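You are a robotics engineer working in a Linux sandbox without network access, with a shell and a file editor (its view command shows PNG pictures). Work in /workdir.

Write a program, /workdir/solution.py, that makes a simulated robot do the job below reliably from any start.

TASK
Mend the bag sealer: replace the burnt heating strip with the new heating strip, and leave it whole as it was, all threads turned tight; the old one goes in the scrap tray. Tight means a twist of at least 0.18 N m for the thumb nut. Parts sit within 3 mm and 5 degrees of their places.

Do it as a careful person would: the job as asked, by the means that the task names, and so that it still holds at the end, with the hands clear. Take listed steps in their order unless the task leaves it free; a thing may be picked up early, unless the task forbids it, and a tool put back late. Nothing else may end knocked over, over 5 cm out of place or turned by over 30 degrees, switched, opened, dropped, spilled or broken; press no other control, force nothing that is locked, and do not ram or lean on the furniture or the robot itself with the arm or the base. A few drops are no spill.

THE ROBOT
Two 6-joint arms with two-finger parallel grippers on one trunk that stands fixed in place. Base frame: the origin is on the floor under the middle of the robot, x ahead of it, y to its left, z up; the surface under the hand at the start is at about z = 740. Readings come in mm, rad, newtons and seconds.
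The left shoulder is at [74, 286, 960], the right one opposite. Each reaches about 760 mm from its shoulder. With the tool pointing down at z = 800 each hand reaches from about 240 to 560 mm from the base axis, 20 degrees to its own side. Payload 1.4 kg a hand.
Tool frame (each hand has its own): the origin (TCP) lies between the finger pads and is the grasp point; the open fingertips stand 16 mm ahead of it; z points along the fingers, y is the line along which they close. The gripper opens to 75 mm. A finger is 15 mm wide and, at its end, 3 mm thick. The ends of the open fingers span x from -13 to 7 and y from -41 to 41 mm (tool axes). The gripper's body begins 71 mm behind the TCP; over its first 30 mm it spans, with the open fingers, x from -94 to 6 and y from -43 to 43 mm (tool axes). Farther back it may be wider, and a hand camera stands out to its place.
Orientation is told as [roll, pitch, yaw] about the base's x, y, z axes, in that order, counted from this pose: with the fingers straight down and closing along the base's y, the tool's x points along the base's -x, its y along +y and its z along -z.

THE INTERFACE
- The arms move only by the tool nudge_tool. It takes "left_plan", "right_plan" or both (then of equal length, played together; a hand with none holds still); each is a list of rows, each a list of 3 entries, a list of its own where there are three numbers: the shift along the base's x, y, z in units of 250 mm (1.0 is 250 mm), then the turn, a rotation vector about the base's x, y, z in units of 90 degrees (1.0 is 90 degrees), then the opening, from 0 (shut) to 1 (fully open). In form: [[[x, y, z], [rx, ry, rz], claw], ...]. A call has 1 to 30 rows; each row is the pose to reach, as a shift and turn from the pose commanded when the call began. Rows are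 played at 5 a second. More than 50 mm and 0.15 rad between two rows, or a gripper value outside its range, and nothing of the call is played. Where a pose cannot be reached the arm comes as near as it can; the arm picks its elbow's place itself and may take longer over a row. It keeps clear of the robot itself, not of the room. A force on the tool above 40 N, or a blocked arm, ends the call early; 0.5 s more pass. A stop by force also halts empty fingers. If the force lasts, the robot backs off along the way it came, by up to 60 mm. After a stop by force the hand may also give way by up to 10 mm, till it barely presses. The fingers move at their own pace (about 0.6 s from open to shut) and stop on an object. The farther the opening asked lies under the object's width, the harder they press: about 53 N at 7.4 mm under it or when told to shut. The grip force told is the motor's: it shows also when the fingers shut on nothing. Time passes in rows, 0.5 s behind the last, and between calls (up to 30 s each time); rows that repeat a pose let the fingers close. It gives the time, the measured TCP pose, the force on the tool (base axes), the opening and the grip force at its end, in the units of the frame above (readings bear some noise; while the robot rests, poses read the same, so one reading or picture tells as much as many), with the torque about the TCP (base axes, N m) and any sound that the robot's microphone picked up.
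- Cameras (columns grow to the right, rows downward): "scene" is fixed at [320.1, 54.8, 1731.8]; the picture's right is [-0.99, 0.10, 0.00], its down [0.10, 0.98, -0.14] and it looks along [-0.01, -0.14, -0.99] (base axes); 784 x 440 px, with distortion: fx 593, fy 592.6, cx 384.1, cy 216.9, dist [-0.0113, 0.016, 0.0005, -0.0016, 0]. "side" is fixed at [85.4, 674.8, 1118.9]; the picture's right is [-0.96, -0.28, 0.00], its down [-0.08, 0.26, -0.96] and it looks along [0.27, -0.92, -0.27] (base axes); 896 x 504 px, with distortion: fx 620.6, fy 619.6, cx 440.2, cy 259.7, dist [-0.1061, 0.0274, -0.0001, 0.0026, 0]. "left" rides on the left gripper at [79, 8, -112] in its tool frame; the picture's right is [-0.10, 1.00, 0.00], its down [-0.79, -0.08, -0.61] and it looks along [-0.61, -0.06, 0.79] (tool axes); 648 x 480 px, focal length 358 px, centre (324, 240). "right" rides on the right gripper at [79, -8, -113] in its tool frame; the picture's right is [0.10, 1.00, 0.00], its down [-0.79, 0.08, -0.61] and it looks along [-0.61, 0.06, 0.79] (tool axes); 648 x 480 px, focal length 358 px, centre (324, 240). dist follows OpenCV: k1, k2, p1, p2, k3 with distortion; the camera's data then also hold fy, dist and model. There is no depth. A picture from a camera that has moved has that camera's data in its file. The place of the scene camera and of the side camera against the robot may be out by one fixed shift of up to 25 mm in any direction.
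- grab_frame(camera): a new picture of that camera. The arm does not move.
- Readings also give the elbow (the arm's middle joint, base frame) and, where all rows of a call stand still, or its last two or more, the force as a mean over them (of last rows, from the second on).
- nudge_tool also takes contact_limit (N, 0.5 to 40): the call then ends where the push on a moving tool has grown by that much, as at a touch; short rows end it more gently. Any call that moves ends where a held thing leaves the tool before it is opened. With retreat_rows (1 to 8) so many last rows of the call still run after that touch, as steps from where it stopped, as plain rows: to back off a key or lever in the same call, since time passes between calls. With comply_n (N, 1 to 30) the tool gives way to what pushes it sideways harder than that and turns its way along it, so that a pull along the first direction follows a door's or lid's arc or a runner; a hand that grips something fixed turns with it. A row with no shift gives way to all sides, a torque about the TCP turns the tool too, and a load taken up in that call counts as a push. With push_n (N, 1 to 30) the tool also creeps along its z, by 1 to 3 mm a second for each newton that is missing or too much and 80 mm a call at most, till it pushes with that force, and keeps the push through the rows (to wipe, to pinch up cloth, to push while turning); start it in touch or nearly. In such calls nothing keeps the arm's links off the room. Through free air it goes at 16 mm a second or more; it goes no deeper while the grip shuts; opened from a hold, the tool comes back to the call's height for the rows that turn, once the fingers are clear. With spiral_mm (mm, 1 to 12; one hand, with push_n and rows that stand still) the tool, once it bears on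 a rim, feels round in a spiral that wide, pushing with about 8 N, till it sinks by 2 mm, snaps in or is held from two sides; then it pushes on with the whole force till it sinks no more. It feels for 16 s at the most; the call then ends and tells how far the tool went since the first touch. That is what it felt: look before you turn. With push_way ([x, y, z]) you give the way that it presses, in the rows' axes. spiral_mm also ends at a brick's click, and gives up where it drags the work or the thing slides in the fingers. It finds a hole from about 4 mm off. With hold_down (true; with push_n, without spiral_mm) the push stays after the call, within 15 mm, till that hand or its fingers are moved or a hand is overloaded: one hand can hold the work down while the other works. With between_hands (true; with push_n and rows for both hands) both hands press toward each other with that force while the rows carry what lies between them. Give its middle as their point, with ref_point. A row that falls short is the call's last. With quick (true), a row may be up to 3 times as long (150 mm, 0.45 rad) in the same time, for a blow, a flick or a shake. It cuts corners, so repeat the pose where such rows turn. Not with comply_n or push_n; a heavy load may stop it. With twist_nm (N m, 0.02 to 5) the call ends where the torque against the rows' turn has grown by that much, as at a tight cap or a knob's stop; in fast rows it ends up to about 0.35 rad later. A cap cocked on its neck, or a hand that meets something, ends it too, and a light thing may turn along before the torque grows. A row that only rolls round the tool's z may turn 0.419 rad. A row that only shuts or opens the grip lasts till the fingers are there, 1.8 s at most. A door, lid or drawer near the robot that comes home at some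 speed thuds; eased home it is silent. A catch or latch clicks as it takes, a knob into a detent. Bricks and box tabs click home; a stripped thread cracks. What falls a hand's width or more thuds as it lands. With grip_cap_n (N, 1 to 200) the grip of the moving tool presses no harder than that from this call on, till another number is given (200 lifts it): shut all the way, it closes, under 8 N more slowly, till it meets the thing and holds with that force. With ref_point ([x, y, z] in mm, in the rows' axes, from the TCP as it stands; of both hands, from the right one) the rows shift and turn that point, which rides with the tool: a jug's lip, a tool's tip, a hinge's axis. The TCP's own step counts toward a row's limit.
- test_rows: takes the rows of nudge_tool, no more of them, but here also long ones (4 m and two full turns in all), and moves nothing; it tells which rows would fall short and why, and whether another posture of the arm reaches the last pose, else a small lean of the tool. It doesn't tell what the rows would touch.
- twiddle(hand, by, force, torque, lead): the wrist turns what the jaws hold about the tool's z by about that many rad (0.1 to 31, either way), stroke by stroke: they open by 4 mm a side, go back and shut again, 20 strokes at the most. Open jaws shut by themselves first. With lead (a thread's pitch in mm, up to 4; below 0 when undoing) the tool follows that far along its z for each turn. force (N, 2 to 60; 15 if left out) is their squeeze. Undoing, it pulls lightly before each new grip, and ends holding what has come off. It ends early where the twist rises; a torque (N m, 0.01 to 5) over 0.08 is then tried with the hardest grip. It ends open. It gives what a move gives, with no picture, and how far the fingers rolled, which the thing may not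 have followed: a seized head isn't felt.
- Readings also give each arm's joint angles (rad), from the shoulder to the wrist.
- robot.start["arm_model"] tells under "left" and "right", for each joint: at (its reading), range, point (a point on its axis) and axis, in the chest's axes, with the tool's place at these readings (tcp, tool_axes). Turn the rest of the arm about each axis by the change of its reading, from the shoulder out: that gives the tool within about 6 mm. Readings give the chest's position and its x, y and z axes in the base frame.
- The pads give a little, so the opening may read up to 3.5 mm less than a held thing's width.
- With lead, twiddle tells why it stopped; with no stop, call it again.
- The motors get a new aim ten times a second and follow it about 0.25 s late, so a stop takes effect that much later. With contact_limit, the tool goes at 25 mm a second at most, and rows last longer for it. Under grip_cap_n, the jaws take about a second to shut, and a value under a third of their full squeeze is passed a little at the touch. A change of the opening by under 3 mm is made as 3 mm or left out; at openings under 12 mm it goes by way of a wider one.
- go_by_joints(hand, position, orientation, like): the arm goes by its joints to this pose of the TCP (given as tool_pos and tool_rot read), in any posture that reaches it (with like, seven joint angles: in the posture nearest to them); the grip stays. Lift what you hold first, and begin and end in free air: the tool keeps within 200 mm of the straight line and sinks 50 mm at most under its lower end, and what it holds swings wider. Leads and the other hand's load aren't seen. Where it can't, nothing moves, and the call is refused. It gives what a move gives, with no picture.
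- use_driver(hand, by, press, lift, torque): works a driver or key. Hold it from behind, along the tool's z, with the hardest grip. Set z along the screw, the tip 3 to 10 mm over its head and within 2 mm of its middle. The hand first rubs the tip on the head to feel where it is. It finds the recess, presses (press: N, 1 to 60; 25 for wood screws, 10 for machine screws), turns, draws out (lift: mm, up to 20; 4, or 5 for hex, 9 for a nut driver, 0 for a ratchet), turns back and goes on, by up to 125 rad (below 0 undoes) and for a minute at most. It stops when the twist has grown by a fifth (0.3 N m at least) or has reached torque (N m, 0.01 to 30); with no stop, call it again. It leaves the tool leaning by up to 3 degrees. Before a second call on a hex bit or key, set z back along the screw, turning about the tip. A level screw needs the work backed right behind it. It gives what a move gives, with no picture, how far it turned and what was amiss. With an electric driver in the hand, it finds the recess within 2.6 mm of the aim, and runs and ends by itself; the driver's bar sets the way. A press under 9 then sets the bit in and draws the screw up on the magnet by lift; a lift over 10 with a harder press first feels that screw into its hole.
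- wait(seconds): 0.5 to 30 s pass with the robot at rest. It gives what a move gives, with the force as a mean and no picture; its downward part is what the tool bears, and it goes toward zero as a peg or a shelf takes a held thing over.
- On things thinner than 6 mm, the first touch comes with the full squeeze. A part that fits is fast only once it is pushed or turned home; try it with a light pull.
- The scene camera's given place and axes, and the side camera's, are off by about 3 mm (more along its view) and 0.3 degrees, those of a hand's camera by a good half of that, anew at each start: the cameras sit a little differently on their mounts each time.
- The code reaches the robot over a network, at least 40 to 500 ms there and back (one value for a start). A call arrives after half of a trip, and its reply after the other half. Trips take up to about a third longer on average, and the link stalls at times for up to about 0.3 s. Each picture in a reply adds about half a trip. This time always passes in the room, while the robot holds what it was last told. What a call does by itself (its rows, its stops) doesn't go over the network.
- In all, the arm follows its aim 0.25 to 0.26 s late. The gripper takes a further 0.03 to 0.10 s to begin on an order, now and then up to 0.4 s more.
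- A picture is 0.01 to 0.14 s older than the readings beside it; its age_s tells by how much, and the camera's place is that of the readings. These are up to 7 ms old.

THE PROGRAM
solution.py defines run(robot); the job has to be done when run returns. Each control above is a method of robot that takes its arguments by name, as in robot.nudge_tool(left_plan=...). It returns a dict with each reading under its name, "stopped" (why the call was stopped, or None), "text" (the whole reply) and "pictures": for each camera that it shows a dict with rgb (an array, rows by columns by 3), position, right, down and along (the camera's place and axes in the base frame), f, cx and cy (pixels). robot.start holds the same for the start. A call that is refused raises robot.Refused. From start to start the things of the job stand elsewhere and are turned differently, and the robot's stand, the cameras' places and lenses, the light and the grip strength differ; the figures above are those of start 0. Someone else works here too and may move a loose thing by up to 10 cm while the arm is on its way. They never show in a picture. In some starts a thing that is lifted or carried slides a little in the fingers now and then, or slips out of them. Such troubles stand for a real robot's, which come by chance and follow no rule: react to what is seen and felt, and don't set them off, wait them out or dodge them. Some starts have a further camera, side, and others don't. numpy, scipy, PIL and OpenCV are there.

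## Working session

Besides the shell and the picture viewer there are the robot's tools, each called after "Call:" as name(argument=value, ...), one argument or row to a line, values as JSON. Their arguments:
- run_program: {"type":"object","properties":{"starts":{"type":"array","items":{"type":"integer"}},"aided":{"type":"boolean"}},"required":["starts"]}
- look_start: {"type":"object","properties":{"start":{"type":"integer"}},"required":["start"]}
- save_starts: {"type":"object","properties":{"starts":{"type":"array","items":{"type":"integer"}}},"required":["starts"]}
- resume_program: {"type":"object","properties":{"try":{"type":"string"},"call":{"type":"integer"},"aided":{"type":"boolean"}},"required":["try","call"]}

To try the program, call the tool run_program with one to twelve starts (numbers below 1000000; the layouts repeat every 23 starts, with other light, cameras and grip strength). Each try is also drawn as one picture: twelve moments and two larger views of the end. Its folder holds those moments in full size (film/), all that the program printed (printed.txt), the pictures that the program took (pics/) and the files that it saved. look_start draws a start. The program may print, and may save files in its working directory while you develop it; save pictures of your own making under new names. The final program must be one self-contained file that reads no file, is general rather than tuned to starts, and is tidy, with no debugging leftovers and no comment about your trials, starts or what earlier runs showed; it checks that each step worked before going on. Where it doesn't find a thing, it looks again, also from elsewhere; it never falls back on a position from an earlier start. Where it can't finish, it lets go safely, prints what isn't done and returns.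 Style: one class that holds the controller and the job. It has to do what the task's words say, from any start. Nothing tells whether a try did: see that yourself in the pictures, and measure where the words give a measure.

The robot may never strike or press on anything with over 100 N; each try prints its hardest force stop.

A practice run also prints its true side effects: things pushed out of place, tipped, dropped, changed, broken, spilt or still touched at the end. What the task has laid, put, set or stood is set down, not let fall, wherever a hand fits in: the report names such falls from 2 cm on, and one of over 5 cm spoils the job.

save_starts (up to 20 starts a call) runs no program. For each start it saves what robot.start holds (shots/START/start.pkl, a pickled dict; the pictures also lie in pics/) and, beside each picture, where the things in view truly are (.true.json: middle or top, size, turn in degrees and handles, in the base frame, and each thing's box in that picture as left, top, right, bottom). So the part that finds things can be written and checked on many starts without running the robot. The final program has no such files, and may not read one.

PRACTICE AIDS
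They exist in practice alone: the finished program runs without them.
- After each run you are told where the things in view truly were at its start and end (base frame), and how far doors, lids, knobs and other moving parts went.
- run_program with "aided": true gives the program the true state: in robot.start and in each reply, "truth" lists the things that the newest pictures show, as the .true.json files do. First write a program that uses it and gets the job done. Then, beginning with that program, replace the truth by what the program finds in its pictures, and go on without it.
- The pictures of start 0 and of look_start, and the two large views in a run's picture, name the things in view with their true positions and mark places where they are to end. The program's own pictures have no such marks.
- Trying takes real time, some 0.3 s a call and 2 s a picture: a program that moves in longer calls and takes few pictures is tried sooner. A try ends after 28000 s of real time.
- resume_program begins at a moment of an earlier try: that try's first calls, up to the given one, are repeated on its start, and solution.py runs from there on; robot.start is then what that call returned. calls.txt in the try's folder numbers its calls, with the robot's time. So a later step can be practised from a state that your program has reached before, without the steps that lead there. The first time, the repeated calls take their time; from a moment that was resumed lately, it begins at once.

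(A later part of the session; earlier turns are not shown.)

```bash
cd /workdir && grep -n "CHECKPOINT\|spot \|> approach\|> park\|> fetch" runs/067_start172/log.txt | cut -c1-160; grep -n "CHECKPOINT\|takes_twist\|plan " runs/067_start182/log.txt | cut -c1-160
```

```text
23:  33.9 #20 CHECKPOINT survey 20
28:  33.9 #20    spot right [ 360. -185.  751.] [  0.    0.  110.6] cpu 0.79
30:  33.9 #20    spot left [300.  85. 754.] [  0.    0.  -41.9] cpu 0.22
31:  33.9 #20 > approach front
83: 182.0 #68 CHECKPOINT put 68
84: 182.0 #68 CHECKPOINT unscrew 68
89: 182.0 #68    spot right [ 360. -185.  751.] [  0.    0.  110.6] cpu 0.72
91: 182.0 #68    spot right [ 345. -350.  754.] [  0.   0. -10.] cpu 0.18
92: 182.0 #68 > approach rear
144: 327.2 #116 CHECKPOINT put 116
145: 327.2 #116 CHECKPOINT unscrew 116
146: 327.2 #116 > park cover
148: 327.2 #116    spot right [ 360. -185.  751.] [  0.    0.  110.7] cpu 0.63
149: 327.2 #116 > approach cover
158: 343.6 #123 CHECKPOINT lift 123
170: 359.5 #131 CHECKPOINT put 131
171: 359.5 #131 > fetch old
172: 359.5 #131 > approach old
181: 376.8 #138 CHECKPOINT lift 138
194: 391.6 #148 CHECKPOINT put 148
196: 391.6 #148 > fetch new
197: 391.6 #148 > approach new
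206: 405.5 #155 CHECKPOINT lift 155
266: 452.1 #183 CHECKPOINT install 183
268: 452.1 #183 > fetch cover
269: 452.1 #183 > approach cover
279: 469.2 #191 CHECKPOINT lift 191
329: 511.8 #214 CHECKPOINT install 214
333: 511.8 #214 > fetch front
334: 511.8 #214 > approach front
344: 526.0 #222 CHECKPOINT lift 222
411: 583.1 #257 CHECKPOINT start_nut 257
460: 719.0 #304 CHECKPOINT screw_on 304
464: 719.0 #304 > fetch rear
465: 719.0 #304 > approach rear
477: 736.8 #314 CHECKPOINT lift 314
496: 754.0 #323 CHECKPOINT start_nut 323
541: 883.2 #366 CHECKPOINT screw_on 366
23:  39.5 #20 CHECKPOINT survey 20
26:  39.5 #20    plan left lean 15.0 -102.37 35.14
82: 199.4 #67 CHECKPOINT put 67
83: 199.4 #67 CHECKPOINT unscrew 67
86: 199.4 #67    plan right lean 10.0 -34.76 65.24
155: 377.7 #127 CHECKPOINT put 127
156: 377.7 #127 CHECKPOINT unscrew 127
170: 396.4 #135 CHECKPOINT lift 135
182: 410.7 #143 CHECKPOINT put 143
192: 424.2 #149 CHECKPOINT lift 149
205: 443.6 #159 CHECKPOINT put 159
216: 457.2 #165 CHECKPOINT lift 165
281: 520.2 #197 CHECKPOINT install 197
293: 537.8 #204 CHECKPOINT lift 204
336: 576.5 #224 CHECKPOINT install 224
339: 576.5 #224    plan left lean 15.0 -103.19 34.32
351: 593.3 #232 CHECKPOINT lift 232
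390: 631.0 #252 CHECKPOINT start_nut 252
425: 757.0 #286 > takes_twist
436: 774.3 #296 CHECKPOINT screw_on 296
439: 774.3 #296    plan right lean 10.0 -35.29 64.71
450: 790.2 #303 CHECKPOINT lift 303
487: 826.8 #322 CHECKPOINT start_nut 322
490: 831.6 #324 > takes_twist
511: 867.2 #344 > takes_twist
530: 901.3 #362 > takes_twist
551: 939.6 #382 > takes_twist
572: 976.8 #402 > takes_twist
591:1007.4 #420 > takes_twist
610:1038.6 #438 > takes_twist
629:1069.0 #456 > takes_twist
648:1099.3 #474 > takes_twist
667:1130.1 #492 > takes_twist
686:1162.0 #510 > takes_twist
707:1200.2 #530 > takes_twist
726:1232.0 #548 > takes_twist
745:1263.3 #566 > takes_twist
764:1293.2 #584 > takes_twist
783:1323.0 #602 > takes_twist
802:1353.6 #620 > takes_twist
821:1383.5 #638 > takes_twist
840:1413.8 #656 > takes_twist
861:1451.6 #676 > takes_twist
880:1481.9 #694 > takes_twist
898:1509.5 #711 CHECKPOINT screw_on 711
```

```bash
cd /workdir && sed -n '400,440p;484,556p;858,900p' runs/067_start182/log.txt | cut -c1-260
```

```text
 665.3 #262   nudge l n13 d[ 2.7  5.2 -0.4] r[  -0.5   -3.  -138. ] {'quick': True, 'twist_nm': 0.2} -> [469.9, 38.6, 854.9] F[2.2, -1.7, 0.1] M[0.23, 0.55, 0.06] w24.4 57N 
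 669.4 #263   nudge l n13 d[-2.9 -5.3 -0. ] r[  0.5   3.  137.5] {'quick': True} -> [467.1, 31.5, 854.6] F[-0.9, -0.2, 0.1] M[0.01, 0.01, -0.05] w37.2 0N 
 673.2 #264   nudge l n13 d[ 3.2  5.6 -0.1] r[  -0.3   -3.1 -137.5] {'quick': True, 'twist_nm': 0.2} -> [470.1, 39.6, 854.3] F[1.2, 0.4, -0.6] M[0.07, 0.32, 0.0] w24.0 56N 
 677.0 #265   nudge l n13 d[-2.9 -5.3 -0. ] r[  0.5   3.  137.5] {'quick': True} -> [467.2, 32.1, 855.5] F[-0.8, 0.5, -0.5] M[-0.02, 0.0, 0.0] w37.2 0N 
 681.5 #266   nudge l n13 d[ 3.1  5.3 -0.6] r[  -0.7   -3.1 -137. ] {'quick': True, 'twist_nm': 0.2} -> [469.7, 38.5, 854.4] F[-3.2, 1.8, -0.1] M[-0.14, -0.11, 0.02] w24.2 56N 
 685.3 #267   nudge l n13 d[-2.9 -5.3 -0. ] r[  0.5   3.  137.5] {'quick': True} -> [468.1, 32.2, 854.6] F[-0.3, 0.9, -1.4] M[0.02, -0.01, 0.02] w37.2 0N 
 689.1 #268   nudge l n13 d[ 2.7  5.3 -0.4] r[  -0.8   -3.  -137.7] {'quick': True, 'twist_nm': 0.2} -> [470.0, 38.2, 853.8] F[-0.6, 1.4, 1.1] M[-0.08, -0.04, 0.01] w24.2 56N 
 693.0 #269   nudge l n13 d[-2.9 -5.3 -0. ] r[  0.5   3.  137.5] {'quick': True} -> [467.0, 33.1, 853.5] F[-1.3, -0.6, 0.4] M[-0.01, 0.0, 0.01] w37.2 0N 
 696.8 #270   nudge l n13 d[ 3.2  4.8 -0. ] r[  -0.3   -2.9 -137.7] {'quick': True, 'twist_nm': 0.2} -> [469.8, 38.6, 853.2] F[-3.5, 1.9, 0.4] M[-0.2, -0.29, 0.04] w24.0 56N 
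 700.6 #271   nudge l n13 d[-2.9 -5.3 -0. ] r[  0.5   3.  137.5] {'quick': True} -> [468.9, 31.9, 854.1] F[0.1, 0.4, 0.4] M[0.02, 0.04, 0.0] w37.0 0N 
 704.4 #272   nudge l n13 d[ 2.4  5.4 -0.4] r[  -0.2   -3.2 -137.3] {'quick': True, 'twist_nm': 0.2} -> [469.5, 38.2, 853.3] F[-0.6, 0.5, 0.0] M[0.01, 0.11, 0.0] w24.4 56N 
 708.3 #273   nudge l n13 d[-2.9 -5.3 -0. ] r[  0.5   3.  137.5] {'quick': True} -> [467.5, 32.5, 854.1] F[-1.1, 0.9, -0.7] M[0.0, -0.02, 0.0] w37.2 0N 
 712.0 #274   nudge l n13 d[ 3.   5.1 -0.5] r[  -0.9   -3.  -137.5] {'quick': True, 'twist_nm': 0.2} -> [470.3, 39.1, 852.8] F[-3.3, 1.9, 0.7] M[-0.18, -0.13, 0.04] w23.8 50N 
 715.9 #275   nudge l n13 d[-2.9 -5.3 -0. ] r[  0.5   3.  137.5] {'quick': True} -> [467.6, 31.7, 853.1] F[-0.9, 0.1, 0.0] M[-0.01, -0.02, -0.01] w36.8 0N 
 719.7 #276   nudge l n13 d[ 3.   5.5 -0.2] r[  -0.5   -2.8 -137.6] {'quick': True, 'twist_nm': 0.2} -> [469.9, 38.5, 852.0] F[-1.6, 1.2, -0.5] M[-0.18, -0.04, 0.0] w24.4 56N 
 723.5 #277   nudge l n13 d[-2.9 -5.3 -0. ] r[  0.5   3.  137.5] {'quick': True} -> [468.3, 31.4, 852.6] F[0.0, 0.5, 0.0] M[-0.03, -0.04, 0.0] w37.2 0N 
 727.3 #278   nudge l n13 d[ 2.6  5.6 -0.1] r[  -0.5   -3.2 -137.3] {'quick': True, 'twist_nm': 0.2} -> [469.8, 37.8, 852.4] F[0.4, -0.5, 1.3] M[-0.06, -0.14, -0.01] w23.8 56N 
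 731.1 #279   nudge l n13 d[-2.9 -5.3 -0. ] r[  0.5   3.  137.5] {'quick': True} -> [468.7, 33.4, 852.4] F[2.8, -1.9, 0.1] M[0.04, 0.03, 0.03] w36.8 0N 
 734.9 #280   nudge l n13 d[ 2.5  4.7 -0.2] r[  -0.3   -2.9 -137.7] {'quick': True, 'twist_nm': 0.2} -> [471.0, 39.8, 852.0] F[0.9, -0.4, 1.3] M[-0.1, -0.23, 0.02] w24.2 56N 
 738.9 #281   nudge l n13 d[-2.9 -5.3 -0. ] r[  0.5   3.  137.5] {'quick': True} -> [467.1, 31.5, 852.4] F[1.2, -0.8, 0.4] M[0.01, 0.01, 0.02] w37.2 0N 
 742.8 #282   nudge l n13 d[ 3.2  5.6 -0.3] r[  -0.7   -3.1 -137.4] {'quick': True, 'twist_nm': 0.2} -> [470.0, 39.4, 851.2] F[-0.1, -0.4, -0.3] M[0.13, 0.38, -0.01] w24.2 56N 
 746.5 #283   nudge l n13 d[-2.9 -5.3 -0. ] r[  0.5   3.  137.5] {'quick': True} -> [467.9, 32.5, 852.6] F[2.2, -1.0, -0.1] M[0.04, 0.02, -0.01] w37.2 0N 
 750.4 #284   nudge l n13 d[ 2.8  5.1 -0.6] r[  -0.3   -2.9 -137.4] {'quick': True, 'twist_nm': 0.2} -> [469.7, 38.8, 851.6] F[0.0, 0.5, -0.5] M[-0.01, 0.23, 0.05] w24.0 56N 
 754.2 #285   nudge l n13 d[-2.9 -5.3 -0. ] r[  0.5   3.  137.5] {'quick': True} -> [467.5, 31.6, 851.2] F[0.7, -1.0, 0.6] M[-0.02, 0.02, 0.01] w37.0 0N 
 757.0 #286   nudge l n13 d[ 3.   5.5 -0.1] r[  -0.7   -3.2 -137.6] {'quick': True, 'twist_nm': 0.2} -> [465.9, 34.6, 850.7] F[0.7, -0.6, 0.0] M[0.22, -0.08, -0.02] w24.4 56N ['stopped in row 6 (left hand): the torque grew by the amount asked; the commanded po
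 757.0 #286 > takes_twist
 759.5 #287   nudge l n6 d[ 1.9 -2.6  0.7] r[-0.1  1.1 47.1] {'quick': True} -> [469.1, 31.9, 853.8] F[1.9, -2.0, 0.2] M[0.0, 0.05, 0.03] w37.2 0N 
 761.3 #288   nudge l n3 d[-0.7  0.2 -1. ] r[ 0.3  0.2 -4.5] {'quick': True} -> [467.7, 31.9, 853.2] F[-0.3, 0.1, 0.5] M[-0.23, -0.08, 0.12] w23.8 51N 
 762.9 #289   nudge l n3 d[-0.1  0.2  0. ] r[-0.  -0.1 -4. ] {'quick': True} -> [467.6, 32.1, 853.1] F[-0.8, 0.9, 1.2] M[-0.16, -0.11, 0.18] w23.8 51N 
 764.5 #290   nudge l n3 d[-0.1  0.2  0. ] r[-0.  -0.1 -4. ] {'quick': True} -> [467.4, 32.3, 853.0] F[-1.0, 0.6, 1.6] M[-0.11, -0.07, 0.23] w23.8 50N 
 766.1 #291   nudge l n3 d[-0.1  0.2  0. ] r[-0.  -0.1 -4. ] {'quick': True} -> [467.3, 32.6, 853.4] F[-0.9, 0.7, 0.8] M[-0.01, -0.11, 0.29] w23.8 51N 
 767.7 #292   nudge l n3 d[-0.1  0.2  0. ] r[-0.  -0.1 -4. ] {'quick': True} -> [467.0, 32.7, 853.0] F[-4.0, 2.8, 0.5] M[-0.17, -0.3, 0.3] w23.8 51N 
 769.3 #293   nudge l n3 d[-0.   0.2  0. ] r[-0.  -0.1 -4. ] {'quick': True} -> [467.2, 33.1, 853.5] F[0.7, -1.0, 2.9] M[0.05, 0.02, 0.35] w23.8 51N 
 770.7 #294   nudge l n2 d[-0.1  0.   2. ] r[0.1 0.  2.6]  -> [467.0, 32.9, 853.8] F[1.5, 0.8, -0.1] M[-0.39, -0.01, -0.02] w23.8 51N 
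 772.5 #295   nudge l n3 d[ 0.  0. -0.] r[0. 0. 0.]  -> [466.4, 34.0, 852.0] F[0.2, -0.8, -0.7] M[0.0, 0.01, -0.01] w36.8 0N 
 774.3 #296   nudge l n4 d[-1.   1.  26.6] r[0.1 0.2 0.1]  -> [464.6, 34.2, 879.8] F[-1.0, 0.5, -0.3] M[0.02, -0.01, -0.01] w36.8 0N 
 774.3 #296 CHECKPOINT screw_on 296
 774.3 #296 > screw_on rear
 774.3 #296 > plan_turning rear
 774.3 #296    plan right lean 10.0 -35.29 64.71
 774.3 #296 > fetch rear
 823.3 #321    down 2 [-1.   -0.13 -2.62] 0.11
 823.3 #321    start_nut  [-1.   -0.13 -2.62] 0.11
 826.8 #322   nudge r n12 d[ 4.8 -0.1  0.9] r[  4.1   1.  -49.8] {'quick': False} -> [505.6, -168.5, 859.2] F[-0.8, -1.8, 2.4] M[0.03, 0.01, 0.0] w23.8 57N 
 826.8 #322 CHECKPOINT start_nut 322
 829.8 #323   nudge r n10 d[-6.6 -2.8  5.4] r[-8.4 -2.5 99.5] {'quick': True} -> [499.1, -170.5, 858.7] F[-0.6, -0.7, -1.5] M[0.0, -0.04, -0.03] w36.8 0N 
 831.6 #324   nudge r n10 d[ 6.2  3.2 -4. ] r[  8.4   2.1 -99.5] {'quick': True, 'twist_nm': 0.2} -> [500.3, -170.6, 859.8] F[0.2, 0.8, 0.8] M[-0.13, -0.04, -0.02] w24.0 56N ['stopped in row 4 (right hand): the torque grew by the amount asked; the commanded po
 831.6 #324 > takes_twist
 833.5 #325   nudge r n4 d[-0.9 -0.2  0.2] r[-1.6 -0.3 18.9] {'quick': True} -> [499.6, -172.1, 860.3] F[-1.9, -0.8, 0.1] M[0.01, -0.03, -0.02] w37.2 0N 
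 835.2 #326   nudge r n3 d[-0.   0.8 -0.1] r[ 0.6  0.  -3.9] {'quick': True} -> [498.5, -171.6, 860.3] F[-0.8, -0.3, -0.5] M[0.0, 0.0, 0.02] w23.8 51N 
 836.8 #327   nudge r n3 d[0.1 0.3 0. ] r[ 0.3  0.1 -4. ] {'quick': True} -> [498.4, -171.2, 860.2] F[0.0, -1.7, 0.7] M[0.2, 0.2, -0.02] w23.8 51N 
 838.5 #328   nudge r n3 d[0.1 0.3 0. ] r[ 0.3  0.1 -4. ] {'quick': True} -> [498.8, -170.5, 860.6] F[1.7, -0.8, 1.1] M[0.14, 0.04, 0.02] w23.8 51N 
 840.1 #329   nudge r n3 d[0.1 0.3 0. ] r[ 0.3  0.1 -4. ] {'quick': True} -> [498.9, -170.5, 860.4] F[1.0, -1.2, 0.2] M[0.16, 0.08, 0.02] w23.8 51N 
 841.8 #330   nudge r n3 d[0.1 0.3 0. ] r[ 0.3  0.1 -4. ] {'quick': True} -> [499.0, -170.2, 860.5] F[1.8, -0.2, 1.3] M[0.07, 0.21, 0.01] w23.8 51N 
 843.4 #331   nudge r n3 d[0.1 0.3 0. ] r[ 0.3  0.1 -4. ] {'quick': True} -> [499.2, -170.2, 860.6] F[0.5, -0.4, 1.4] M[0.05, -0.02, 0.02] w23.8 51N 
 845.0 #332   nudge r n3 d[0.2 0.2 0. ] r[ 0.3  0.1 -4. ] {'quick': True} -> [499.3, -170.0, 860.3] F[-1.3, -0.1, 0.4] M[0.0, -0.04, 0.02] w23.8 51N 
 846.6 #333   nudge r n3 d[0.2 0.2 0. ] r[ 0.3  0.1 -4. ] {'quick': True} -> [499.2, -169.6, 860.6] F[0.5, -0.4, 0.4] M[0.01, 0.15, -0.01] w23.8 50N 
 848.2 #334   nudge r n3 d[0.2 0.2 0. ] r[ 0.3  0.1 -4. ] {'quick': True} -> [499.3, -169.6, 860.1] F[-3.7, -1.6, 1.0] M[0.31, -0.17, 0.01] w23.8 51N 
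 849.8 #335   nudge r n3 d[0.2 0.2 0. ] r[ 0.3  0.1 -4. ] {'quick': True} -> [499.7, -169.4, 860.5] F[-0.3, 0.1, 1.2] M[0.24, 0.03, 0.0] w23.8 51N 
 851.5 #336   nudge r n3 d[0.2 0.2 0. ] r[ 0.3  0.1 -4. ] {'quick': True} -> [500.0, -168.6, 860.5] F[0.4, -1.7, 0.3] M[0.06, 0.0, 0.05] w23.8 50N 
 853.1 #337   nudge r n3 d[0.3 0.2 0. ] r[ 0.3  0.1 -4. ] {'quick': True} -> [500.5, -169.4, 860.0] F[-1.0, -0.8, 1.7] M[0.15, 0.05, -0.02] w23.8 50N 
 854.7 #338   nudge r n3 d[0.3 0.2 0. ] r[ 0.3  0.1 -4. ] {'quick': True} -> [500.5, -168.9, 860.2] F[-1.4, -1.0, 0.5] M[0.06, 0.02, 0.06] w23.8 50N 
 856.4 #339   nudge r n3 d[0.3 0.1 0. ] r[ 0.3  0.1 -4. ] {'quick': True} -> [500.9, -168.9, 860.4] F[-0.4, -1.0, -0.5] M[0.18, -0.04, 0.03] w23.8 50N 
 857.9 #340   nudge r n3 d[0.3 0.1 0. ] r[ 0.3  0.1 -4. ] {'quick': True} -> [501.2, -168.5, 860.7] F[1.8, 0.9, 1.8] M[0.1, 0.09, 0.02] w23.8 50N 
 860.3 #341   nudge r n7 d[-2.7 -3.4 -0.3] r[-4.9 -1.3 59.8] {'quick': True} -> [500.6, -171.6, 860.4] F[0.4, -0.2, 0.4] M[0.02, 0.0, -0.04] w36.8 0N 
 863.4 #342   nudge r n10 d[5.5 3.7 0.1] r[  8.6   2.7 -99.5] {'quick': True, 'twist_nm': 0.2} -> [504.7, -169.9, 860.0] F[1.1, 0.5, -0.8] M[-0.18, 0.13, -0.02] w23.8 45N ['stopped in row 9 (right hand): the torque grew by the amount asked; the commanded pose 
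 865.4 #343   nudge r n5 d[ 0.1  0.  10. ] r[ 0.  -0.1  0. ]  -> [504.1, -169.7, 860.6] F[-1.4, -0.7, -5.5] M[0.16, -0.17, 0.03] w23.8 45N 
 867.2 #344   nudge r n4 d[  0.1   0.  -10. ] r[-0. -0. -0.]  -> [504.9, -169.6, 860.0] F[0.4, -0.1, 2.0] M[0.02, 0.02, 0.01] w23.8 45N 
 867.2 #344 > takes_twist
 870.0 #345   nudge r n9 d[-5.6 -1.  -0.2] r[-6.9 -1.4 81.7] {'quick': True} -> [499.9, -171.3, 859.8] F[-3.7, -0.5, -0.1] M[0.0, -0.01, -0.01] w36.8 0N 
 872.1 #346   nudge r n3 d[-0.2  0.5 -0. ] r[ 0.6  0.1 -4.1] {'quick': True} -> [498.9, -170.5, 860.5] F[1.5, -0.1, -0.2] M[0.06, 0.14, 0.03] w24.2 56N 
 873.8 #347   nudge r n3 d[0.1 0.3 0. ] r[ 0.3  0.1 -4. ] {'quick': True} -> [499.1, -170.5, 860.5] F[1.1, 0.8, -0.1] M[-0.06, 0.04, 0.05] w24.2 56N 
 875.4 #348   nudge r n3 d[0.1 0.3 0. ] r[ 0.3  0.1 -4. ] {'quick': True} -> [499.2, -170.0, 860.5] F[1.1, -0.8, 0.4] M[0.06, 0.27, 0.03] w24.2 56N 
 877.0 #349   nudge r n3 d[0.1 0.3 0. ] r[ 0.3  0.1 -4. ] {'quick': True} -> [499.4, -169.5, 860.8] F[2.2, 0.3, -0.3] M[0.04, 0.02, 0.06] w24.2 56N 
 878.6 #350   nudge r n3 d[0.1 0.3 0. ] r[ 0.3  0.1 -4. ] {'quick': True} -> [499.6, -169.6, 860.5] F[0.2, -0.5, -1.2] M[0.01, -0.01, 0.02] w24.2 56N 
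 880.2 #351   nudge r n3 d[0.1 0.3 0. ] r[ 0.3  0.1 -4. ] {'quick': True} -> [499.7, -169.1, 860.6] F[0.5, -0.5, -0.6] M[0.08, 0.02, 0.05] w24.2 56N 
 881.9 #352   nudge r n3 d[0.2 0.2 0. ] r[ 0.3  0.1 -4. ] {'quick': True} -> [499.8, -169.1, 860.3] F[-0.4, 0.5, -0.7] M[-0.01, -0.05, 0.01] w24.2 56N 
 883.5 #353   nudge r n3 d[0.2 0.2 0. ] r[ 0.3  0.1 -4. ] {'quick': True} -> [500.0, -169.6, 860.2] F[-0.2, -0.7, 0.8] M[0.01, 0.04, 0.05] w24.2 56N 
 885.1 #354   nudge r n3 d[0.2 0.2 0. ] r[ 0.3  0.1 -4. ] {'quick': True} -> [500.3, -168.6, 860.3] F[0.4, -0.9, 0.6] M[0.02, 0.0, -0.02] w24.2 56N 
 886.7 #355   nudge r n3 d[0.2 0.2 0. ] r[ 0.3  0.1 -4. ] {'quick': True} -> [500.5, -168.6, 860.1] F[-0.7, -1.2, 0.4] M[-0.01, -0.02, 0.0] w24.2 57N 
 888.3 #356   nudge r n3 d[0.2 0.2 0. ] r[ 0.3  0.1 -4. ] {'quick': True} -> [501.1, -168.9, 860.5] F[1.0, -0.1, 0.8] M[-0.04, 0.0, 0.02] w24.2 56N 
 889.9 #357   nudge r n3 d[0.3 0.2 0. ] r[ 0.3  0.1 -4. ] {'quick': True} -> [501.4, -168.7, 860.4] F[1.2, 0.3, 3.5] M[-0.01, -0.02, 0.03] w24.2 56N 
 891.5 #358   nudge r n3 d[0.3 0.2 0. ] r[ 0.3  0.1 -4. ] {'quick': True} -> [501.6, -168.4, 860.5] F[0.5, -0.9, -0.3] M[0.01, -0.02, 0.02] w24.2 56N 
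 893.2 #359   nudge r n3 d[0.3 0.1 0. ] r[ 0.3  0.1 -4. ] {'quick': True} -> [502.1, -168.5, 860.3] F[0.0, -0.5, 0.0] M[-0.01, 0.0, 0.04] w24.2 57N 
 894.8 #360   nudge r n3 d[0.3 0.1 0. ] r[ 0.3  0.1 -4. ] {'quick': True} -> [501.8, -167.9, 860.2] F[-1.5, -1.6, -0.8] M[0.04, 0.09, 0.04] w24.2 57N 
 897.2 #361   nudge r n7 d[-2.7 -3.4 -0.3] r[-4.9 -1.3 59.8] {'quick': True} -> [499.9, -171.7, 859.3] F[-2.3, 0.0, -0.6] M[-0.01, 0.0, -0.05] w37.2 0N 
 901.3 #362   nudge r n10 d[5.8 3.8 0.5] r[  8.4   2.3 -99.5] {'quick': True, 'twist_nm': 0.2} -> [504.3, -168.5, 859.5] F[0.2, -0.1, 0.4] M[-0.04, 0.17, -0.03] w24.2 57N ['stopped in row 10 (right hand): the torque grew by the amount asked; the commanded pose
 901.3 #362 > takes_twist
 904.3 #363   nudge r n10 d[-4.9 -2.3  0.1] r[-8.2 -1.9 98.9] {'quick': True} -> [500.1, -169.9, 861.8] F[1.9, 0.5, 0.0] M[0.02, 0.0, 0.01] w37.2 0N 
 905.9 #364   nudge r n3 d[-0.3 -0.1 -1. ] r[ 0.3  0.  -4. ] {'quick': True} -> [499.9, -171.1, 860.6] F[-0.3, -0.4, 0.6] M[0.01, 0.17, 0.01] w23.6 45N 
 907.5 #365   nudge r n3 d[0.1 0.3 0. ] r[ 0.3  0.1 -4. ] {'quick': True} -> [499.4, -170.3, 860.4] F[-2.1, -0.8, -0.1] M[0.0, -0.01, 0.04] w23.6 45N 
 909.2 #366   nudge r n3 d[0.1 0.3 0. ] r[ 0.3  0.1 -4. ] {'quick': True} -> [499.6, -169.9, 860.8] F[-0.4, -0.8, 0.8] M[0.02, 0.05, 0.02] w23.6 45N 
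 910.8 #367   nudge r n3 d[0.1 0.3 0. ] r[ 0.3  0.1 -4. ] {'quick': True} -> [499.7, -169.2, 860.8] F[-0.7, -1.5, 2.5] M[0.06, 0.09, 0.04] w23.6 45N 
 912.4 #368   nudge r n3 d[0.1 0.3 0. ] r[ 0.3  0.1 -4. ] {'quick': True} -> [500.0, -169.2, 861.2] F[0.7, 0.1, 0.9] M[-0.02, -0.02, 0.04] w23.6 45N 
 914.1 #369   nudge r n3 d[0.1 0.3 0. ] r[ 0.3  0.1 -4. ] {'quick': True} -> [500.2, -169.0, 861.1] F[1.2, -0.4, 1.8] M[0.07, -0.03, 0.05] w23.6 45N 
 915.7 #370   nudge r n3 d[0.2 0.2 0. ] r[ 0.3  0.1 -4. ] {'quick': True} -> [500.6, -168.8, 860.9] F[1.4, -0.1, 1.6] M[0.07, -0.02, 0.05] w23.6 45N 
 917.5 #371   nudge r n3 d[0.2 0.2 0. ] r[ 0.3  0.1 -4. ] {'quick': True} -> [500.7, -168.9, 860.5] F[-0.7, -0.9, 0.0] M[0.09, 0.01, 0.02] w23.6 45N 
 919.1 #372   nudge r n3 d[0.2 0.2 0. ] r[ 0.3  0.1 -4. ] {'quick': True} -> [501.1, -168.3, 860.9] F[1.0, -0.3, 1.7] M[0.03, 0.0, -0.01] w23.6 44N 
 920.8 #373   nudge r n3 d[0.2 0.2 0. ] r[ 0.3  0.1 -4. ] {'quick': True} -> [501.2, -168.2, 860.8] F[0.7, -0.5, 0.1] M[0.03, 0.05, 0.0] w23.6 45N 
 922.3 #374   nudge r n3 d[0.2 0.2 0. ] r[ 0.3  0.1 -4. ] {'quick': True} -> [501.4, -168.1, 860.8] F[-1.0, -0.8, 0.7] M[0.02, 0.01, 0.01] w23.6 45N 
 923.9 #375   nudge r n3 d[0.3 0.2 0. ] r[ 0.3  0.1 -4. ] {'quick': True} -> [502.1, -169.2, 861.0] F[2.1, 0.7, 0.9] M[0.0, 0.04, 0.04] w23.6 46N 
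 925.5 #376   nudge r n3 d[0.3 0.2 0. ] r[ 0.3  0.1 -4. ] {'quick': True} -> [502.0, -168.4, 860.4] F[-1.5, -1.0, 0.1] M[0.01, 0.0, 0.03] w23.6 45N 
 927.1 #377   nudge r n3 d[0.3 0.1 0. ] r[ 0.3  0.1 -4. ] {'quick': True} -> [502.3, -168.1, 860.5] F[-1.4, -0.8, 0.5] M[0.08, 0.0, 0.03] w23.6 44N 
 928.7 #378   nudge r n3 d[0.3 0.1 0. ] r[ 0.3  0.1 -4. ] {'quick': True} -> [502.6, -167.7, 860.6] F[-0.4, -1.6, -0.3] M[0.14, -0.08, 0.03] w23.6 45N 
 931.1 #379   nudge r n7 d[-2.7 -3.4 -0.3] r[-4.9 -1.3 59.8] {'quick': True} -> [500.7, -171.0, 859.4] F[-0.3, 0.0, -0.4] M[-0.03, -0.03, 0.02] w36.8 0N 
 935.0 #380   nudge r n10 d[5.5 3.4 0.4] r[  8.5   2.3 -99.3] {'quick': True, 'twist_nm': 0.2} -> [505.3, -169.0, 859.2] F[0.5, -0.4, 0.0] M[-0.06, 0.01, 0.05] w23.8 46N 
 938.0 #381   nudge r n10 d[-6.  -3.3 -0.5] r[-8.3 -2.1 99.6] {'quick': True} -> [498.7, -171.8, 858.4] F[0.7, 1.2, 0.7] M[-0.03, 0.04, 0.02] w36.8 0N 
 939.6 #382   nudge r n10 d[6.4 3.8 0.7] r[  8.1   1.9 -99.7] {'quick': True, 'twist_nm': 0.2} -> [498.6, -171.4, 858.0] F[-0.6, -0.5, 0.0] M[-0.02, 0.2, -0.06] w24.2 56N ['stopped in row 3 (right hand): the torque grew by the amount asked; the commanded pose 
 939.6 #382 > takes_twist
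 941.2 #383   nudge r n3 d[0.8 0.6 1.1] r[-0.3 -0.2  5.7] {'quick': True} -> [499.4, -171.8, 858.5] F[0.0, -0.3, 0.2] M[-0.02, 0.01, -0.01] w37.2 0N 
 943.3 #384   nudge r n3 d[0.  0.7 0.3] r[ 0.6  0.1 -3.9] {'quick': True} -> [498.5, -171.4, 858.6] F[2.2, -0.2, 0.4] M[0.02, 0.06, -0.02] w24.4 57N 
 945.0 #385   nudge r n3 d[0.1 0.3 0. ] r[ 0.3  0.1 -4. ] {'quick': True} -> [498.5, -171.5, 858.5] F[0.3, -0.4, 0.8] M[-0.02, 0.06, -0.03] w24.4 56N 
 946.8 #386   nudge r n3 d[0.1 0.3 0. ] r[ 0.3  0.1 -4. ] {'quick': True} -> [498.6, -171.2, 858.2] F[-0.6, -1.3, -0.5] M[0.08, 0.09, -0.02] w24.4 57N 
 948.4 #387   nudge r n3 d[0.1 0.3 0. ] r[ 0.3  0.1 -4. ] {'quick': True} -> [498.6, -170.7, 858.3] F[-1.5, -0.9, 0.1] M[0.02, -0.03, 0.0] w24.4 56N 
1446.7 #674   nudge r n10 d[ 6.   3.5 -0.1] r[  8.2   2.4 -99.6] {'quick': True, 'twist_nm': 0.2} -> [504.9, -168.0, 855.9] F[-1.0, -1.1, 1.3] M[0.08, -0.16, 0.02] w23.8 50N 
1449.7 #675   nudge r n10 d[-6.  -3.3 -0.5] r[-8.3 -2.1 99.6] {'quick': True} -> [499.3, -170.9, 856.2] F[2.3, 0.2, 0.1] M[-0.02, 0.0, -0.01] w36.8 0N 
1451.6 #676   nudge r n10 d[ 6.1  3.4 -0.1] r[  8.3   2.2 -99.7] {'quick': True, 'twist_nm': 0.2} -> [499.6, -170.7, 855.9] F[0.2, 1.0, 1.0] M[-0.1, -0.12, -0.02] w24.0 56N ['stopped in row 4 (right hand): the torque grew by the amount asked; the commanded pos
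1451.6 #676 > takes_twist
1453.3 #677   nudge r n4 d[-0.2 -0.1 -0.9] r[-1.7 -0.7 21.3] {'quick': True} -> [500.6, -172.9, 853.0] F[0.9, -0.2, -0.2] M[-0.02, 0.05, -0.01] w37.2 0N 
1455.4 #678   nudge r n3 d[-0.4  1.2  0.8] r[ 0.4  0.2 -3.9] {'quick': True} -> [498.2, -171.8, 853.3] F[-0.3, -0.7, 1.4] M[-0.02, 0.02, 0.01] w23.8 56N 
1457.0 #679   nudge r n3 d[0.1 0.3 0. ] r[ 0.3  0.1 -4. ] {'quick': True} -> [498.2, -171.6, 853.3] F[-0.2, -0.2, 0.3] M[0.0, 0.05, 0.01] w23.8 56N 
1458.6 #680   nudge r n3 d[0.1 0.3 0. ] r[ 0.3  0.1 -4. ] {'quick': True} -> [498.1, -171.2, 853.4] F[1.2, -0.5, 0.5] M[0.08, 0.07, 0.06] w23.8 56N 
1460.2 #681   nudge r n3 d[0.1 0.3 0. ] r[ 0.3  0.1 -4. ] {'quick': True} -> [498.1, -171.0, 853.1] F[-1.6, -0.5, 0.3] M[0.31, -0.04, 0.03] w23.8 56N 
1461.8 #682   nudge r n3 d[0.1 0.3 0. ] r[ 0.3  0.1 -4. ] {'quick': True} -> [498.2, -170.8, 853.3] F[0.0, 0.5, -0.2] M[0.07, 0.03, 0.03] w23.8 56N 
1463.5 #683   nudge r n3 d[0.1 0.3 0. ] r[ 0.3  0.1 -4. ] {'quick': True} -> [498.3, -170.1, 853.3] F[0.1, -0.3, 0.4] M[0.08, 0.12, 0.03] w23.8 56N 
1465.1 #684   nudge r n3 d[0.2 0.2 0. ] r[ 0.3  0.1 -4. ] {'quick': True} -> [498.3, -169.7, 853.3] F[-0.9, -2.0, 0.2] M[0.34, 0.05, 0.03] w23.8 56N 
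1466.7 #685   nudge r n3 d[0.2 0.2 0. ] r[ 0.3  0.1 -4. ] {'quick': True} -> [498.7, -169.5, 853.4] F[-0.4, -2.1, -0.2] M[0.37, -0.01, 0.01] w23.8 56N 
1468.3 #686   nudge r n3 d[0.2 0.2 0. ] r[ 0.3  0.1 -4. ] {'quick': True} -> [499.1, -169.4, 853.7] F[1.1, 0.5, -0.9] M[-0.2, 0.21, -0.01] w23.8 56N 
1469.9 #687   nudge r n3 d[0.2 0.2 0. ] r[ 0.3  0.1 -4. ] {'quick': True} -> [499.2, -169.3, 853.7] F[0.6, 1.0, 0.0] M[-0.16, 0.05, 0.0] w23.8 56N 
1471.6 #688   nudge r n3 d[0.2 0.2 0. ] r[ 0.3  0.1 -4. ] {'quick': True} -> [499.4, -169.0, 853.6] F[0.9, 0.6, 0.0] M[-0.2, 0.15, 0.01] w23.8 56N 
1473.2 #689   nudge r n3 d[0.3 0.2 0. ] r[ 0.3  0.1 -4. ] {'quick': True} -> [499.7, -168.5, 853.3] F[0.1, -0.5, 0.6] M[0.0, 0.23, 0.04] w23.8 56N 
1474.8 #690   nudge r n3 d[0.3 0.2 0. ] r[ 0.3  0.1 -4. ] {'quick': True} -> [499.5, -168.0, 853.3] F[1.6, -0.4, -0.1] M[-0.01, 0.28, 0.03] w23.8 56N 
1476.4 #691   nudge r n3 d[0.3 0.1 0. ] r[ 0.3  0.1 -4. ] {'quick': True} -> [499.7, -167.8, 853.1] F[-2.2, -1.6, 0.5] M[-0.04, 0.04, 0.03] w23.8 56N 
1478.0 #692   nudge r n3 d[0.3 0.1 0. ] r[ 0.3  0.1 -4. ] {'quick': True} -> [500.5, -168.7, 853.2] F[1.1, 0.5, -0.6] M[-0.26, 0.12, 0.08] w23.8 56N 
1480.4 #693   nudge r n7 d[-2.7 -3.3 -0.3] r[-4.9 -1.3 59.8] {'quick': True} -> [499.1, -171.9, 854.2] F[-2.7, -0.1, 0.1] M[0.01, -0.01, -0.03] w36.8 0N 
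1481.9 #694   nudge r n10 d[6.2 3.8 0.9] r[  8.5   1.8 -99.6] {'quick': True, 'twist_nm': 0.2} -> [498.8, -172.1, 853.2] F[-1.3, 0.0, 1.2] M[-0.18, -0.25, 0.0] w24.0 41N ['stopped in row 3 (right hand): the torque grew by the amount asked; the commanded pose i
1481.9 #694 > takes_twist
1483.5 #695   nudge r n3 d[0.6 1.3 1.8] r[-0.1 -0.   1. ] {'quick': True} -> [498.9, -171.2, 855.7] F[-0.2, -0.1, 0.1] M[-0.02, -0.01, -0.01] w37.0 0N 
1485.1 #696   nudge r n3 d[ 0.3  0.5 -0.3] r[ 0.4  0.  -3.8] {'quick': True} -> [498.6, -170.7, 856.0] F[-0.3, -0.4, 0.4] M[0.15, 0.03, 0.04] w23.8 46N 
1486.7 #697   nudge r n3 d[0.1 0.3 0. ] r[ 0.3  0.1 -4. ] {'quick': True} -> [498.8, -170.7, 856.1] F[1.6, -0.6, 1.0] M[0.17, 0.26, 0.04] w23.8 46N 
1488.3 #698   nudge r n3 d[0.1 0.3 0. ] r[ 0.3  0.1 -4. ] {'quick': True} -> [498.9, -170.3, 856.2] F[0.5, -1.3, -0.4] M[0.2, 0.2, 0.05] w23.8 45N 
1489.9 #699   nudge r n3 d[0.1 0.3 0. ] r[ 0.3  0.1 -4. ] {'quick': True} -> [498.9, -169.4, 856.2] F[0.0, -1.4, 0.0] M[0.17, 0.23, 0.1] w23.8 45N 
1491.5 #700   nudge r n3 d[0.1 0.3 0. ] r[ 0.3  0.1 -4. ] {'quick': True} -> [499.1, -169.0, 856.4] F[3.0, -0.5, 0.5] M[0.07, 0.2, 0.11] w23.8 46N 
1493.2 #701   nudge r n3 d[0.1 0.3 0. ] r[ 0.3  0.1 -4. ] {'quick': True} -> [499.4, -169.6, 856.2] F[0.0, -0.4, -0.6] M[-0.06, 0.03, 0.14] w23.8 45N 
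1494.8 #702   nudge r n3 d[0.2 0.2 0. ] r[ 0.3  0.1 -4. ] {'quick': True} -> [499.5, -170.1, 856.1] F[-0.2, 0.2, 0.2] M[0.03, 0.07, 0.14] w23.8 46N 
1496.4 #703   nudge r n3 d[0.2 0.2 0. ] r[ 0.3  0.1 -4. ] {'quick': True} -> [499.7, -169.6, 856.2] F[0.9, -0.9, 0.3] M[0.0, 0.13, 0.17] w23.8 45N 
1498.0 #704   nudge r n3 d[0.2 0.2 0. ] r[ 0.3  0.1 -4. ] {'quick': True} -> [499.9, -169.8, 856.1] F[0.7, -1.4, 0.3] M[0.01, -0.03, 0.16] w23.8 45N 
1499.7 #705   nudge r n3 d[0.2 0.2 0. ] r[ 0.3  0.1 -4. ] {'quick': True} -> [500.4, -169.5, 856.0] F[0.3, -1.1, 0.1] M[0.1, 0.1, 0.25] w23.8 46N 
1501.3 #706   nudge r n3 d[0.2 0.2 0. ] r[ 0.3  0.1 -4. ] {'quick': True} -> [500.5, -169.3, 856.0] F[0.1, -1.7, 0.4] M[0.1, 0.04, 0.29] w23.8 46N 
1502.9 #707   nudge r n3 d[0.3 0.2 0. ] r[ 0.3  0.1 -4. ] {'quick': True} -> [500.8, -170.1, 855.7] F[-1.3, -1.4, -0.8] M[0.25, 0.01, 0.29] w23.8 45N 
1504.6 #708   nudge r n3 d[0.3 0.2 0. ] r[ 0.3  0.1 -4. ] {'quick': True} -> [500.8, -168.7, 855.8] F[-2.4, -1.1, -0.6] M[0.0, -0.03, 0.42] w23.8 45N 
1506.0 #709   nudge r n2 d[-0.5 -0.9  0.5] r[-1.   0.1  3.3]  -> [500.8, -168.1, 856.2] F[-0.5, 0.1, -0.3] M[0.02, 0.03, 0.11] w23.8 46N 
1507.6 #710   nudge r n3 d[ 0.3  0.1 -0. ] r[ 0.  -0.1 -0. ]  -> [500.9, -168.1, 856.3] F[0.7, -0.7, 0.0] M[0.06, 0.02, 0.02] w36.8 0N 
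1509.5 #711   nudge r n4 d[-0.5  0.4 28.6] r[-0.3  0.1  0.2]  -> [500.4, -167.9, 881.1] F[-0.7, -0.3, -0.4] M[0.07, -0.04, 0.0] w36.8 0N 
1509.5 #711 CHECKPOINT screw_on 711
1509.5 #711 > find_things
1512.9 #712   nudge r n12 d[-243.8 -166.5  109.2] r[ -1.3   9.1 -16.6]  -> [257.9, -333.2, 995.7] F[-0.1, -0.6, 0.4] M[-0.02, -0.02, 0.02] w36.8 0N 
```

```bash
cd /workdir && sed -n '146,171p;266,285p' runs/067_start172/log.txt | cut -c1-200; grep -n "cpu" runs/067_start173/log.txt | cut -c1-160;  grep -n "CHECKPOINT" runs/067_start173/log.txt | cut -c1-160
```

```text
 327.2 #116 > park cover
 327.2 #116 > way_to_park cover
 327.2 #116    spot right [ 360. -185.  751.] [  0.    0.  110.7] cpu 0.63
 327.2 #116 > approach cover
 333.4 #117   nudge r n22 d[116.  198.4 116.2] r[-16.6   9.5 119.8]  -> [463.4, -146.4, 905.2] F[-1.4, -0.8, -0.6] M[0.05, 0.03, -0.04] w32.2 0N 
 335.0 #118   nudge r n4 d[ -0.7  -0.3 -40.2] r[-0.5 -0.   0.3]  -> [462.3, -148.1, 864.9] F[0.0, 0.2, 0.7] M[0.0, 0.03, 0.01] w32.2 0N 
 335.0 #119   locate 18 sealer_model span 8 share 0.94 vis 0.52 chg [ 1.   -0.31 -0.11  0.47 -0.39 -0.17] sd [0.06 0.03 0.19 0.15 0.22 0.03]
 336.9 #120   nudge r n3 d[  0.5   2.  -12. ] r[ 0.2 -0.  -0.1]  -> [464.1, -146.7, 853.1] F[2.0, 1.2, 0.3] M[0.01, 0.01, 0.03] w32.2 0N 
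 338.9 #121   nudge r n6 d[ -0.6   0.5 -16.1] r[ 0.1  0.  -0.1] {'contact_limit': 15} -> [463.1, -146.4, 837.8] F[0.9, 0.2, 0.2] M[0.03, -0.01, 0.01] w32.2 0N 
 340.4 #122   nudge r n3 d[ 0.  0. -0.] r[ 0. -0.  0.]  -> [463.0, -146.3, 837.2] F[0.1, 0.0, 0.4] M[0.0, 0.02, 0.01] w23.5 60N 
 340.4 #122 > lift
 343.6 #123   nudge r n12 d[ 0.1 -0.6 42.2] r[-0.  -0.1  0.2]  -> [461.3, -147.4, 871.9] F[0.9, 0.1, -0.9] M[-0.04, 0.0, -0.03] w23.5 60N 
 343.6 #123 CHECKPOINT lift 123
 343.6 #123 > put
 348.9 #124   nudge r n22 d[-96.5 -62.1  42.9] r[  1.1  -0.  -27.2]  -> [364.4, -207.1, 919.2] F[0.1, 0.0, 0.4] M[-0.04, 0.02, -0.05] w23.5 60N 
 351.7 #125   nudge r n10 d[  26.4  -37.4 -132.2] r[-0.6 -0.6 27.2]  -> [393.9, -245.4, 788.6] F[0.7, -0.3, -1.0] M[-0.05, -0.03, -0.01] w23.5 59N 
 351.7 #126   locate 19 cover_model span 6 share 0.86 vis 0.24 chg [-0.09  0.12 -0.34 -0.12 -0.06 -0.02] sd [0.55 0.2  0.97 0.91 0.98 0.18]
 351.7 #126   locate 20 cover_model span 30 share 0.86 vis 0.24 chg [ 0.17  0.15 -0.59 -0.1  -0.5  -0.07] sd [0.87 0.3  1.35 1.17 2.7  0.46]
 351.7 #126    held [-71.4   0.1   7.4] [ 180.     0.1 -180. ]
 353.5 #127   nudge r n3 d[ -3.    1.1 -15.2] r[-0.7  0.3 -0. ]  -> [390.3, -245.3, 773.5] F[0.1, 0.1, -1.7] M[-0.06, -0.01, -0.03] w23.5 60N 
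 355.2 #128   nudge r n5 d[  0.4   0.5 -15. ] r[-0.3  0.1 -0.2] {'contact_limit': 15} -> [390.0, -243.8, 759.6] F[-1.1, -0.7, 0.4] M[-0.05, -0.01, 0.01] w23.5 60N 
 356.4 #129   nudge r n2 d[-0.9  0.5  1.2] r[-0.1  0.  -0.2]  -> [388.8, -243.9, 759.5] F[1.2, 0.5, -0.4] M[-0.02, -0.04, 0.0] w23.5 59N 
 357.9 #130   nudge r n3 d[ 0.  0. -0.] r[ 0. -0.  0.]  -> [387.9, -244.4, 758.7] F[0.1, -0.5, -0.2] M[-0.02, -0.01, 0.01] w32.5 0N 
 359.5 #131   nudge r n4 d[-2.2 -0.6 26.9] r[-0.2  0.1  0. ]  -> [385.5, -245.2, 783.5] F[0.3, -0.1, -0.7] M[0.01, 0.04, -0.02] w32.5 0N 
 359.5 #131 CHECKPOINT put 131
 359.5 #131 > fetch old
 452.1 #183 CHECKPOINT install 183
 452.1 #183 > install cover
 452.1 #183 > fetch cover
 452.1 #183 > approach cover
 457.3 #184   nudge l n14 d[-171.9  378.7   82.2] r[ 1.8 15.7 63.1]  -> [228.0, 399.6, 986.8] F[0.6, 0.1, 0.0] M[0.04, -0.01, -0.01] w75.0 0N 
 460.2 #185   nudge r n11 d[  92.2  228.7 -203.7] r[  4.6   1.3 -69.8]  -> [338.3, -106.2, 789.3] F[0.2, 0.1, 0.0] M[0.03, -0.01, 0.0] w31.9 0N 
 460.2 #186   locate 46 cover_model span 8 share 0.91 vis 0.7 chg [-0.93 -3.09 -0.76 -0.01  0.01 -0.56] sd [0.26 0.08 0.67 0.56 0.45 0.06]
 462.1 #187   nudge r n3 d[ -1.4  -0.7 -14.4] r[-0.2  0.  -0.3]  -> [338.9, -106.2, 775.7] F[0.3, -0.4, -0.1] M[0.01, 0.01, 0.02] w31.9 0N 
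 463.3 #188   nudge r n2 d[-1.  -0.3 -0.4] r[-0.2  0.2  0.1]  -> [337.6, -106.1, 775.3] F[1.2, 0.0, 0.5] M[-0.04, -0.02, -0.01] w31.9 0N 
 465.3 #189   nudge r n6 d[ -0.2  -0.3 -16.2] r[0.  0.2 0.1] {'contact_limit': 15} -> [336.9, -107.5, 757.8] F[-0.9, -0.7, 0.6] M[-0.03, 0.02, 0.02] w31.9 0N 
 466.9 #190   nudge r n3 d[ 0.  0. -0.] r[ 0. -0.  0.]  -> [337.3, -107.2, 757.9] F[0.0, 0.5, -0.2] M[-0.04, -0.02, -0.01] w23.5 60N 
 466.9 #190 > lift
 469.2 #191   nudge r n8 d[ 0.3 -0.4 27. ] r[-0.3  0.2 -0.1]  -> [335.8, -108.5, 781.0] F[-0.4, 0.9, -1.9] M[0.04, 0.0, -0.01] w23.5 60N 
 469.2 #191 CHECKPOINT lift 191
 475.1 #192   nudge r n22 d[ 17.5  94.8 155. ] r[ -1.4  -3.1 113.4]  -> [353.7, -12.7, 934.0] F[2.1, 1.4, 0.2] M[-0.01, 0.04, -0.01] w23.5 60N 
 478.3 #193   nudge r n12 d[ 108.6 -132.3  -56.1] r[-1.7 -3.6 66.4]  -> [463.0, -145.0, 884.0] F[2.5, 0.9, -1.4] M[-0.02, 0.02, -0.02] w23.5 60N 
 478.3 #194   locate 47 cover_model span 6 share 0.85 vis 0.22 chg [ 1.2   0.15  0.81 -0.5  -0.39  0.22] sd [0.53 0.2  0.87 0.92 0.98 0.18]
 478.3 #194   locate 48 cover_model span 30 share 0.85 vis 0.22 chg [ 1.33  0.08  0.97 -0.71 -0.99  0.15] sd [0.82 0.3  1.21 1.16 2.61 0.46]
 478.3 #194    held [-71.7   0.5   5. ] [179.8   0.2 179.8]
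 478.3 #194   locate 49 sealer_model span 8 share 0.93 vis 0.26 chg [-1.27 -0.1  -0.15  0.07  0.16 -0.24] sd [0.07 0.07 0.3  0.32 0.44 0.08]
28:  35.8 #20    spot right [540. -95. 749.] [ 0.   0.  91.8] cpu 3.22
30:  35.8 #20    spot right [300.  85. 751.] [0.  0.  1.8] cpu 4.53
32:  35.8 #20    spot left [375. 280. 754.] [ 0.   0.  -3.6] cpu 0.14
90: 189.2 #67    spot right [540. -95. 749.] [ 0.   0.  91.7] cpu 2.91
92: 189.2 #67    spot right [ 240. -470.  751.] [  0.    0.  -88.3] cpu 4.55
94: 189.2 #67    spot right [330.  70. 754.] [ 0.   0.  53.9] cpu 0.14
155: 348.8 #119    spot right [ 240. -455.  751.] [  0.    0.  -88.3] cpu 37.05
182: 412.2 #135    spot right [540. -95. 749.] [ 0.   0.  92.2] cpu 2.82
23:  35.8 #20 CHECKPOINT survey 20
84: 189.2 #67 CHECKPOINT put 67
85: 189.2 #67 CHECKPOINT unscrew 67
151: 348.8 #119 CHECKPOINT put 119
152: 348.8 #119 CHECKPOINT unscrew 119
165: 391.6 #126 CHECKPOINT lift 126
178: 412.2 #135 CHECKPOINT put 135
192: 433.9 #142 CHECKPOINT lift 142
205: 448.6 #151 CHECKPOINT put 151
215: 460.5 #158 CHECKPOINT lift 158
229: 479.1 #169 CHECKPOINT put 169
240: 491.2 #175 CHECKPOINT lift 175
336: 567.5 #221 CHECKPOINT install 221
349: 590.7 #229 CHECKPOINT lift 229
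410: 641.4 #258 CHECKPOINT install 258
424: 655.0 #265 CHECKPOINT lift 265
443: 671.6 #274 CHECKPOINT start_nut 274
490: 803.4 #319 CHECKPOINT screw_on 319
504: 818.6 #326 CHECKPOINT lift 326
523: 834.9 #335 CHECKPOINT start_nut 335
572: 974.7 #382 CHECKPOINT screw_on 382
```

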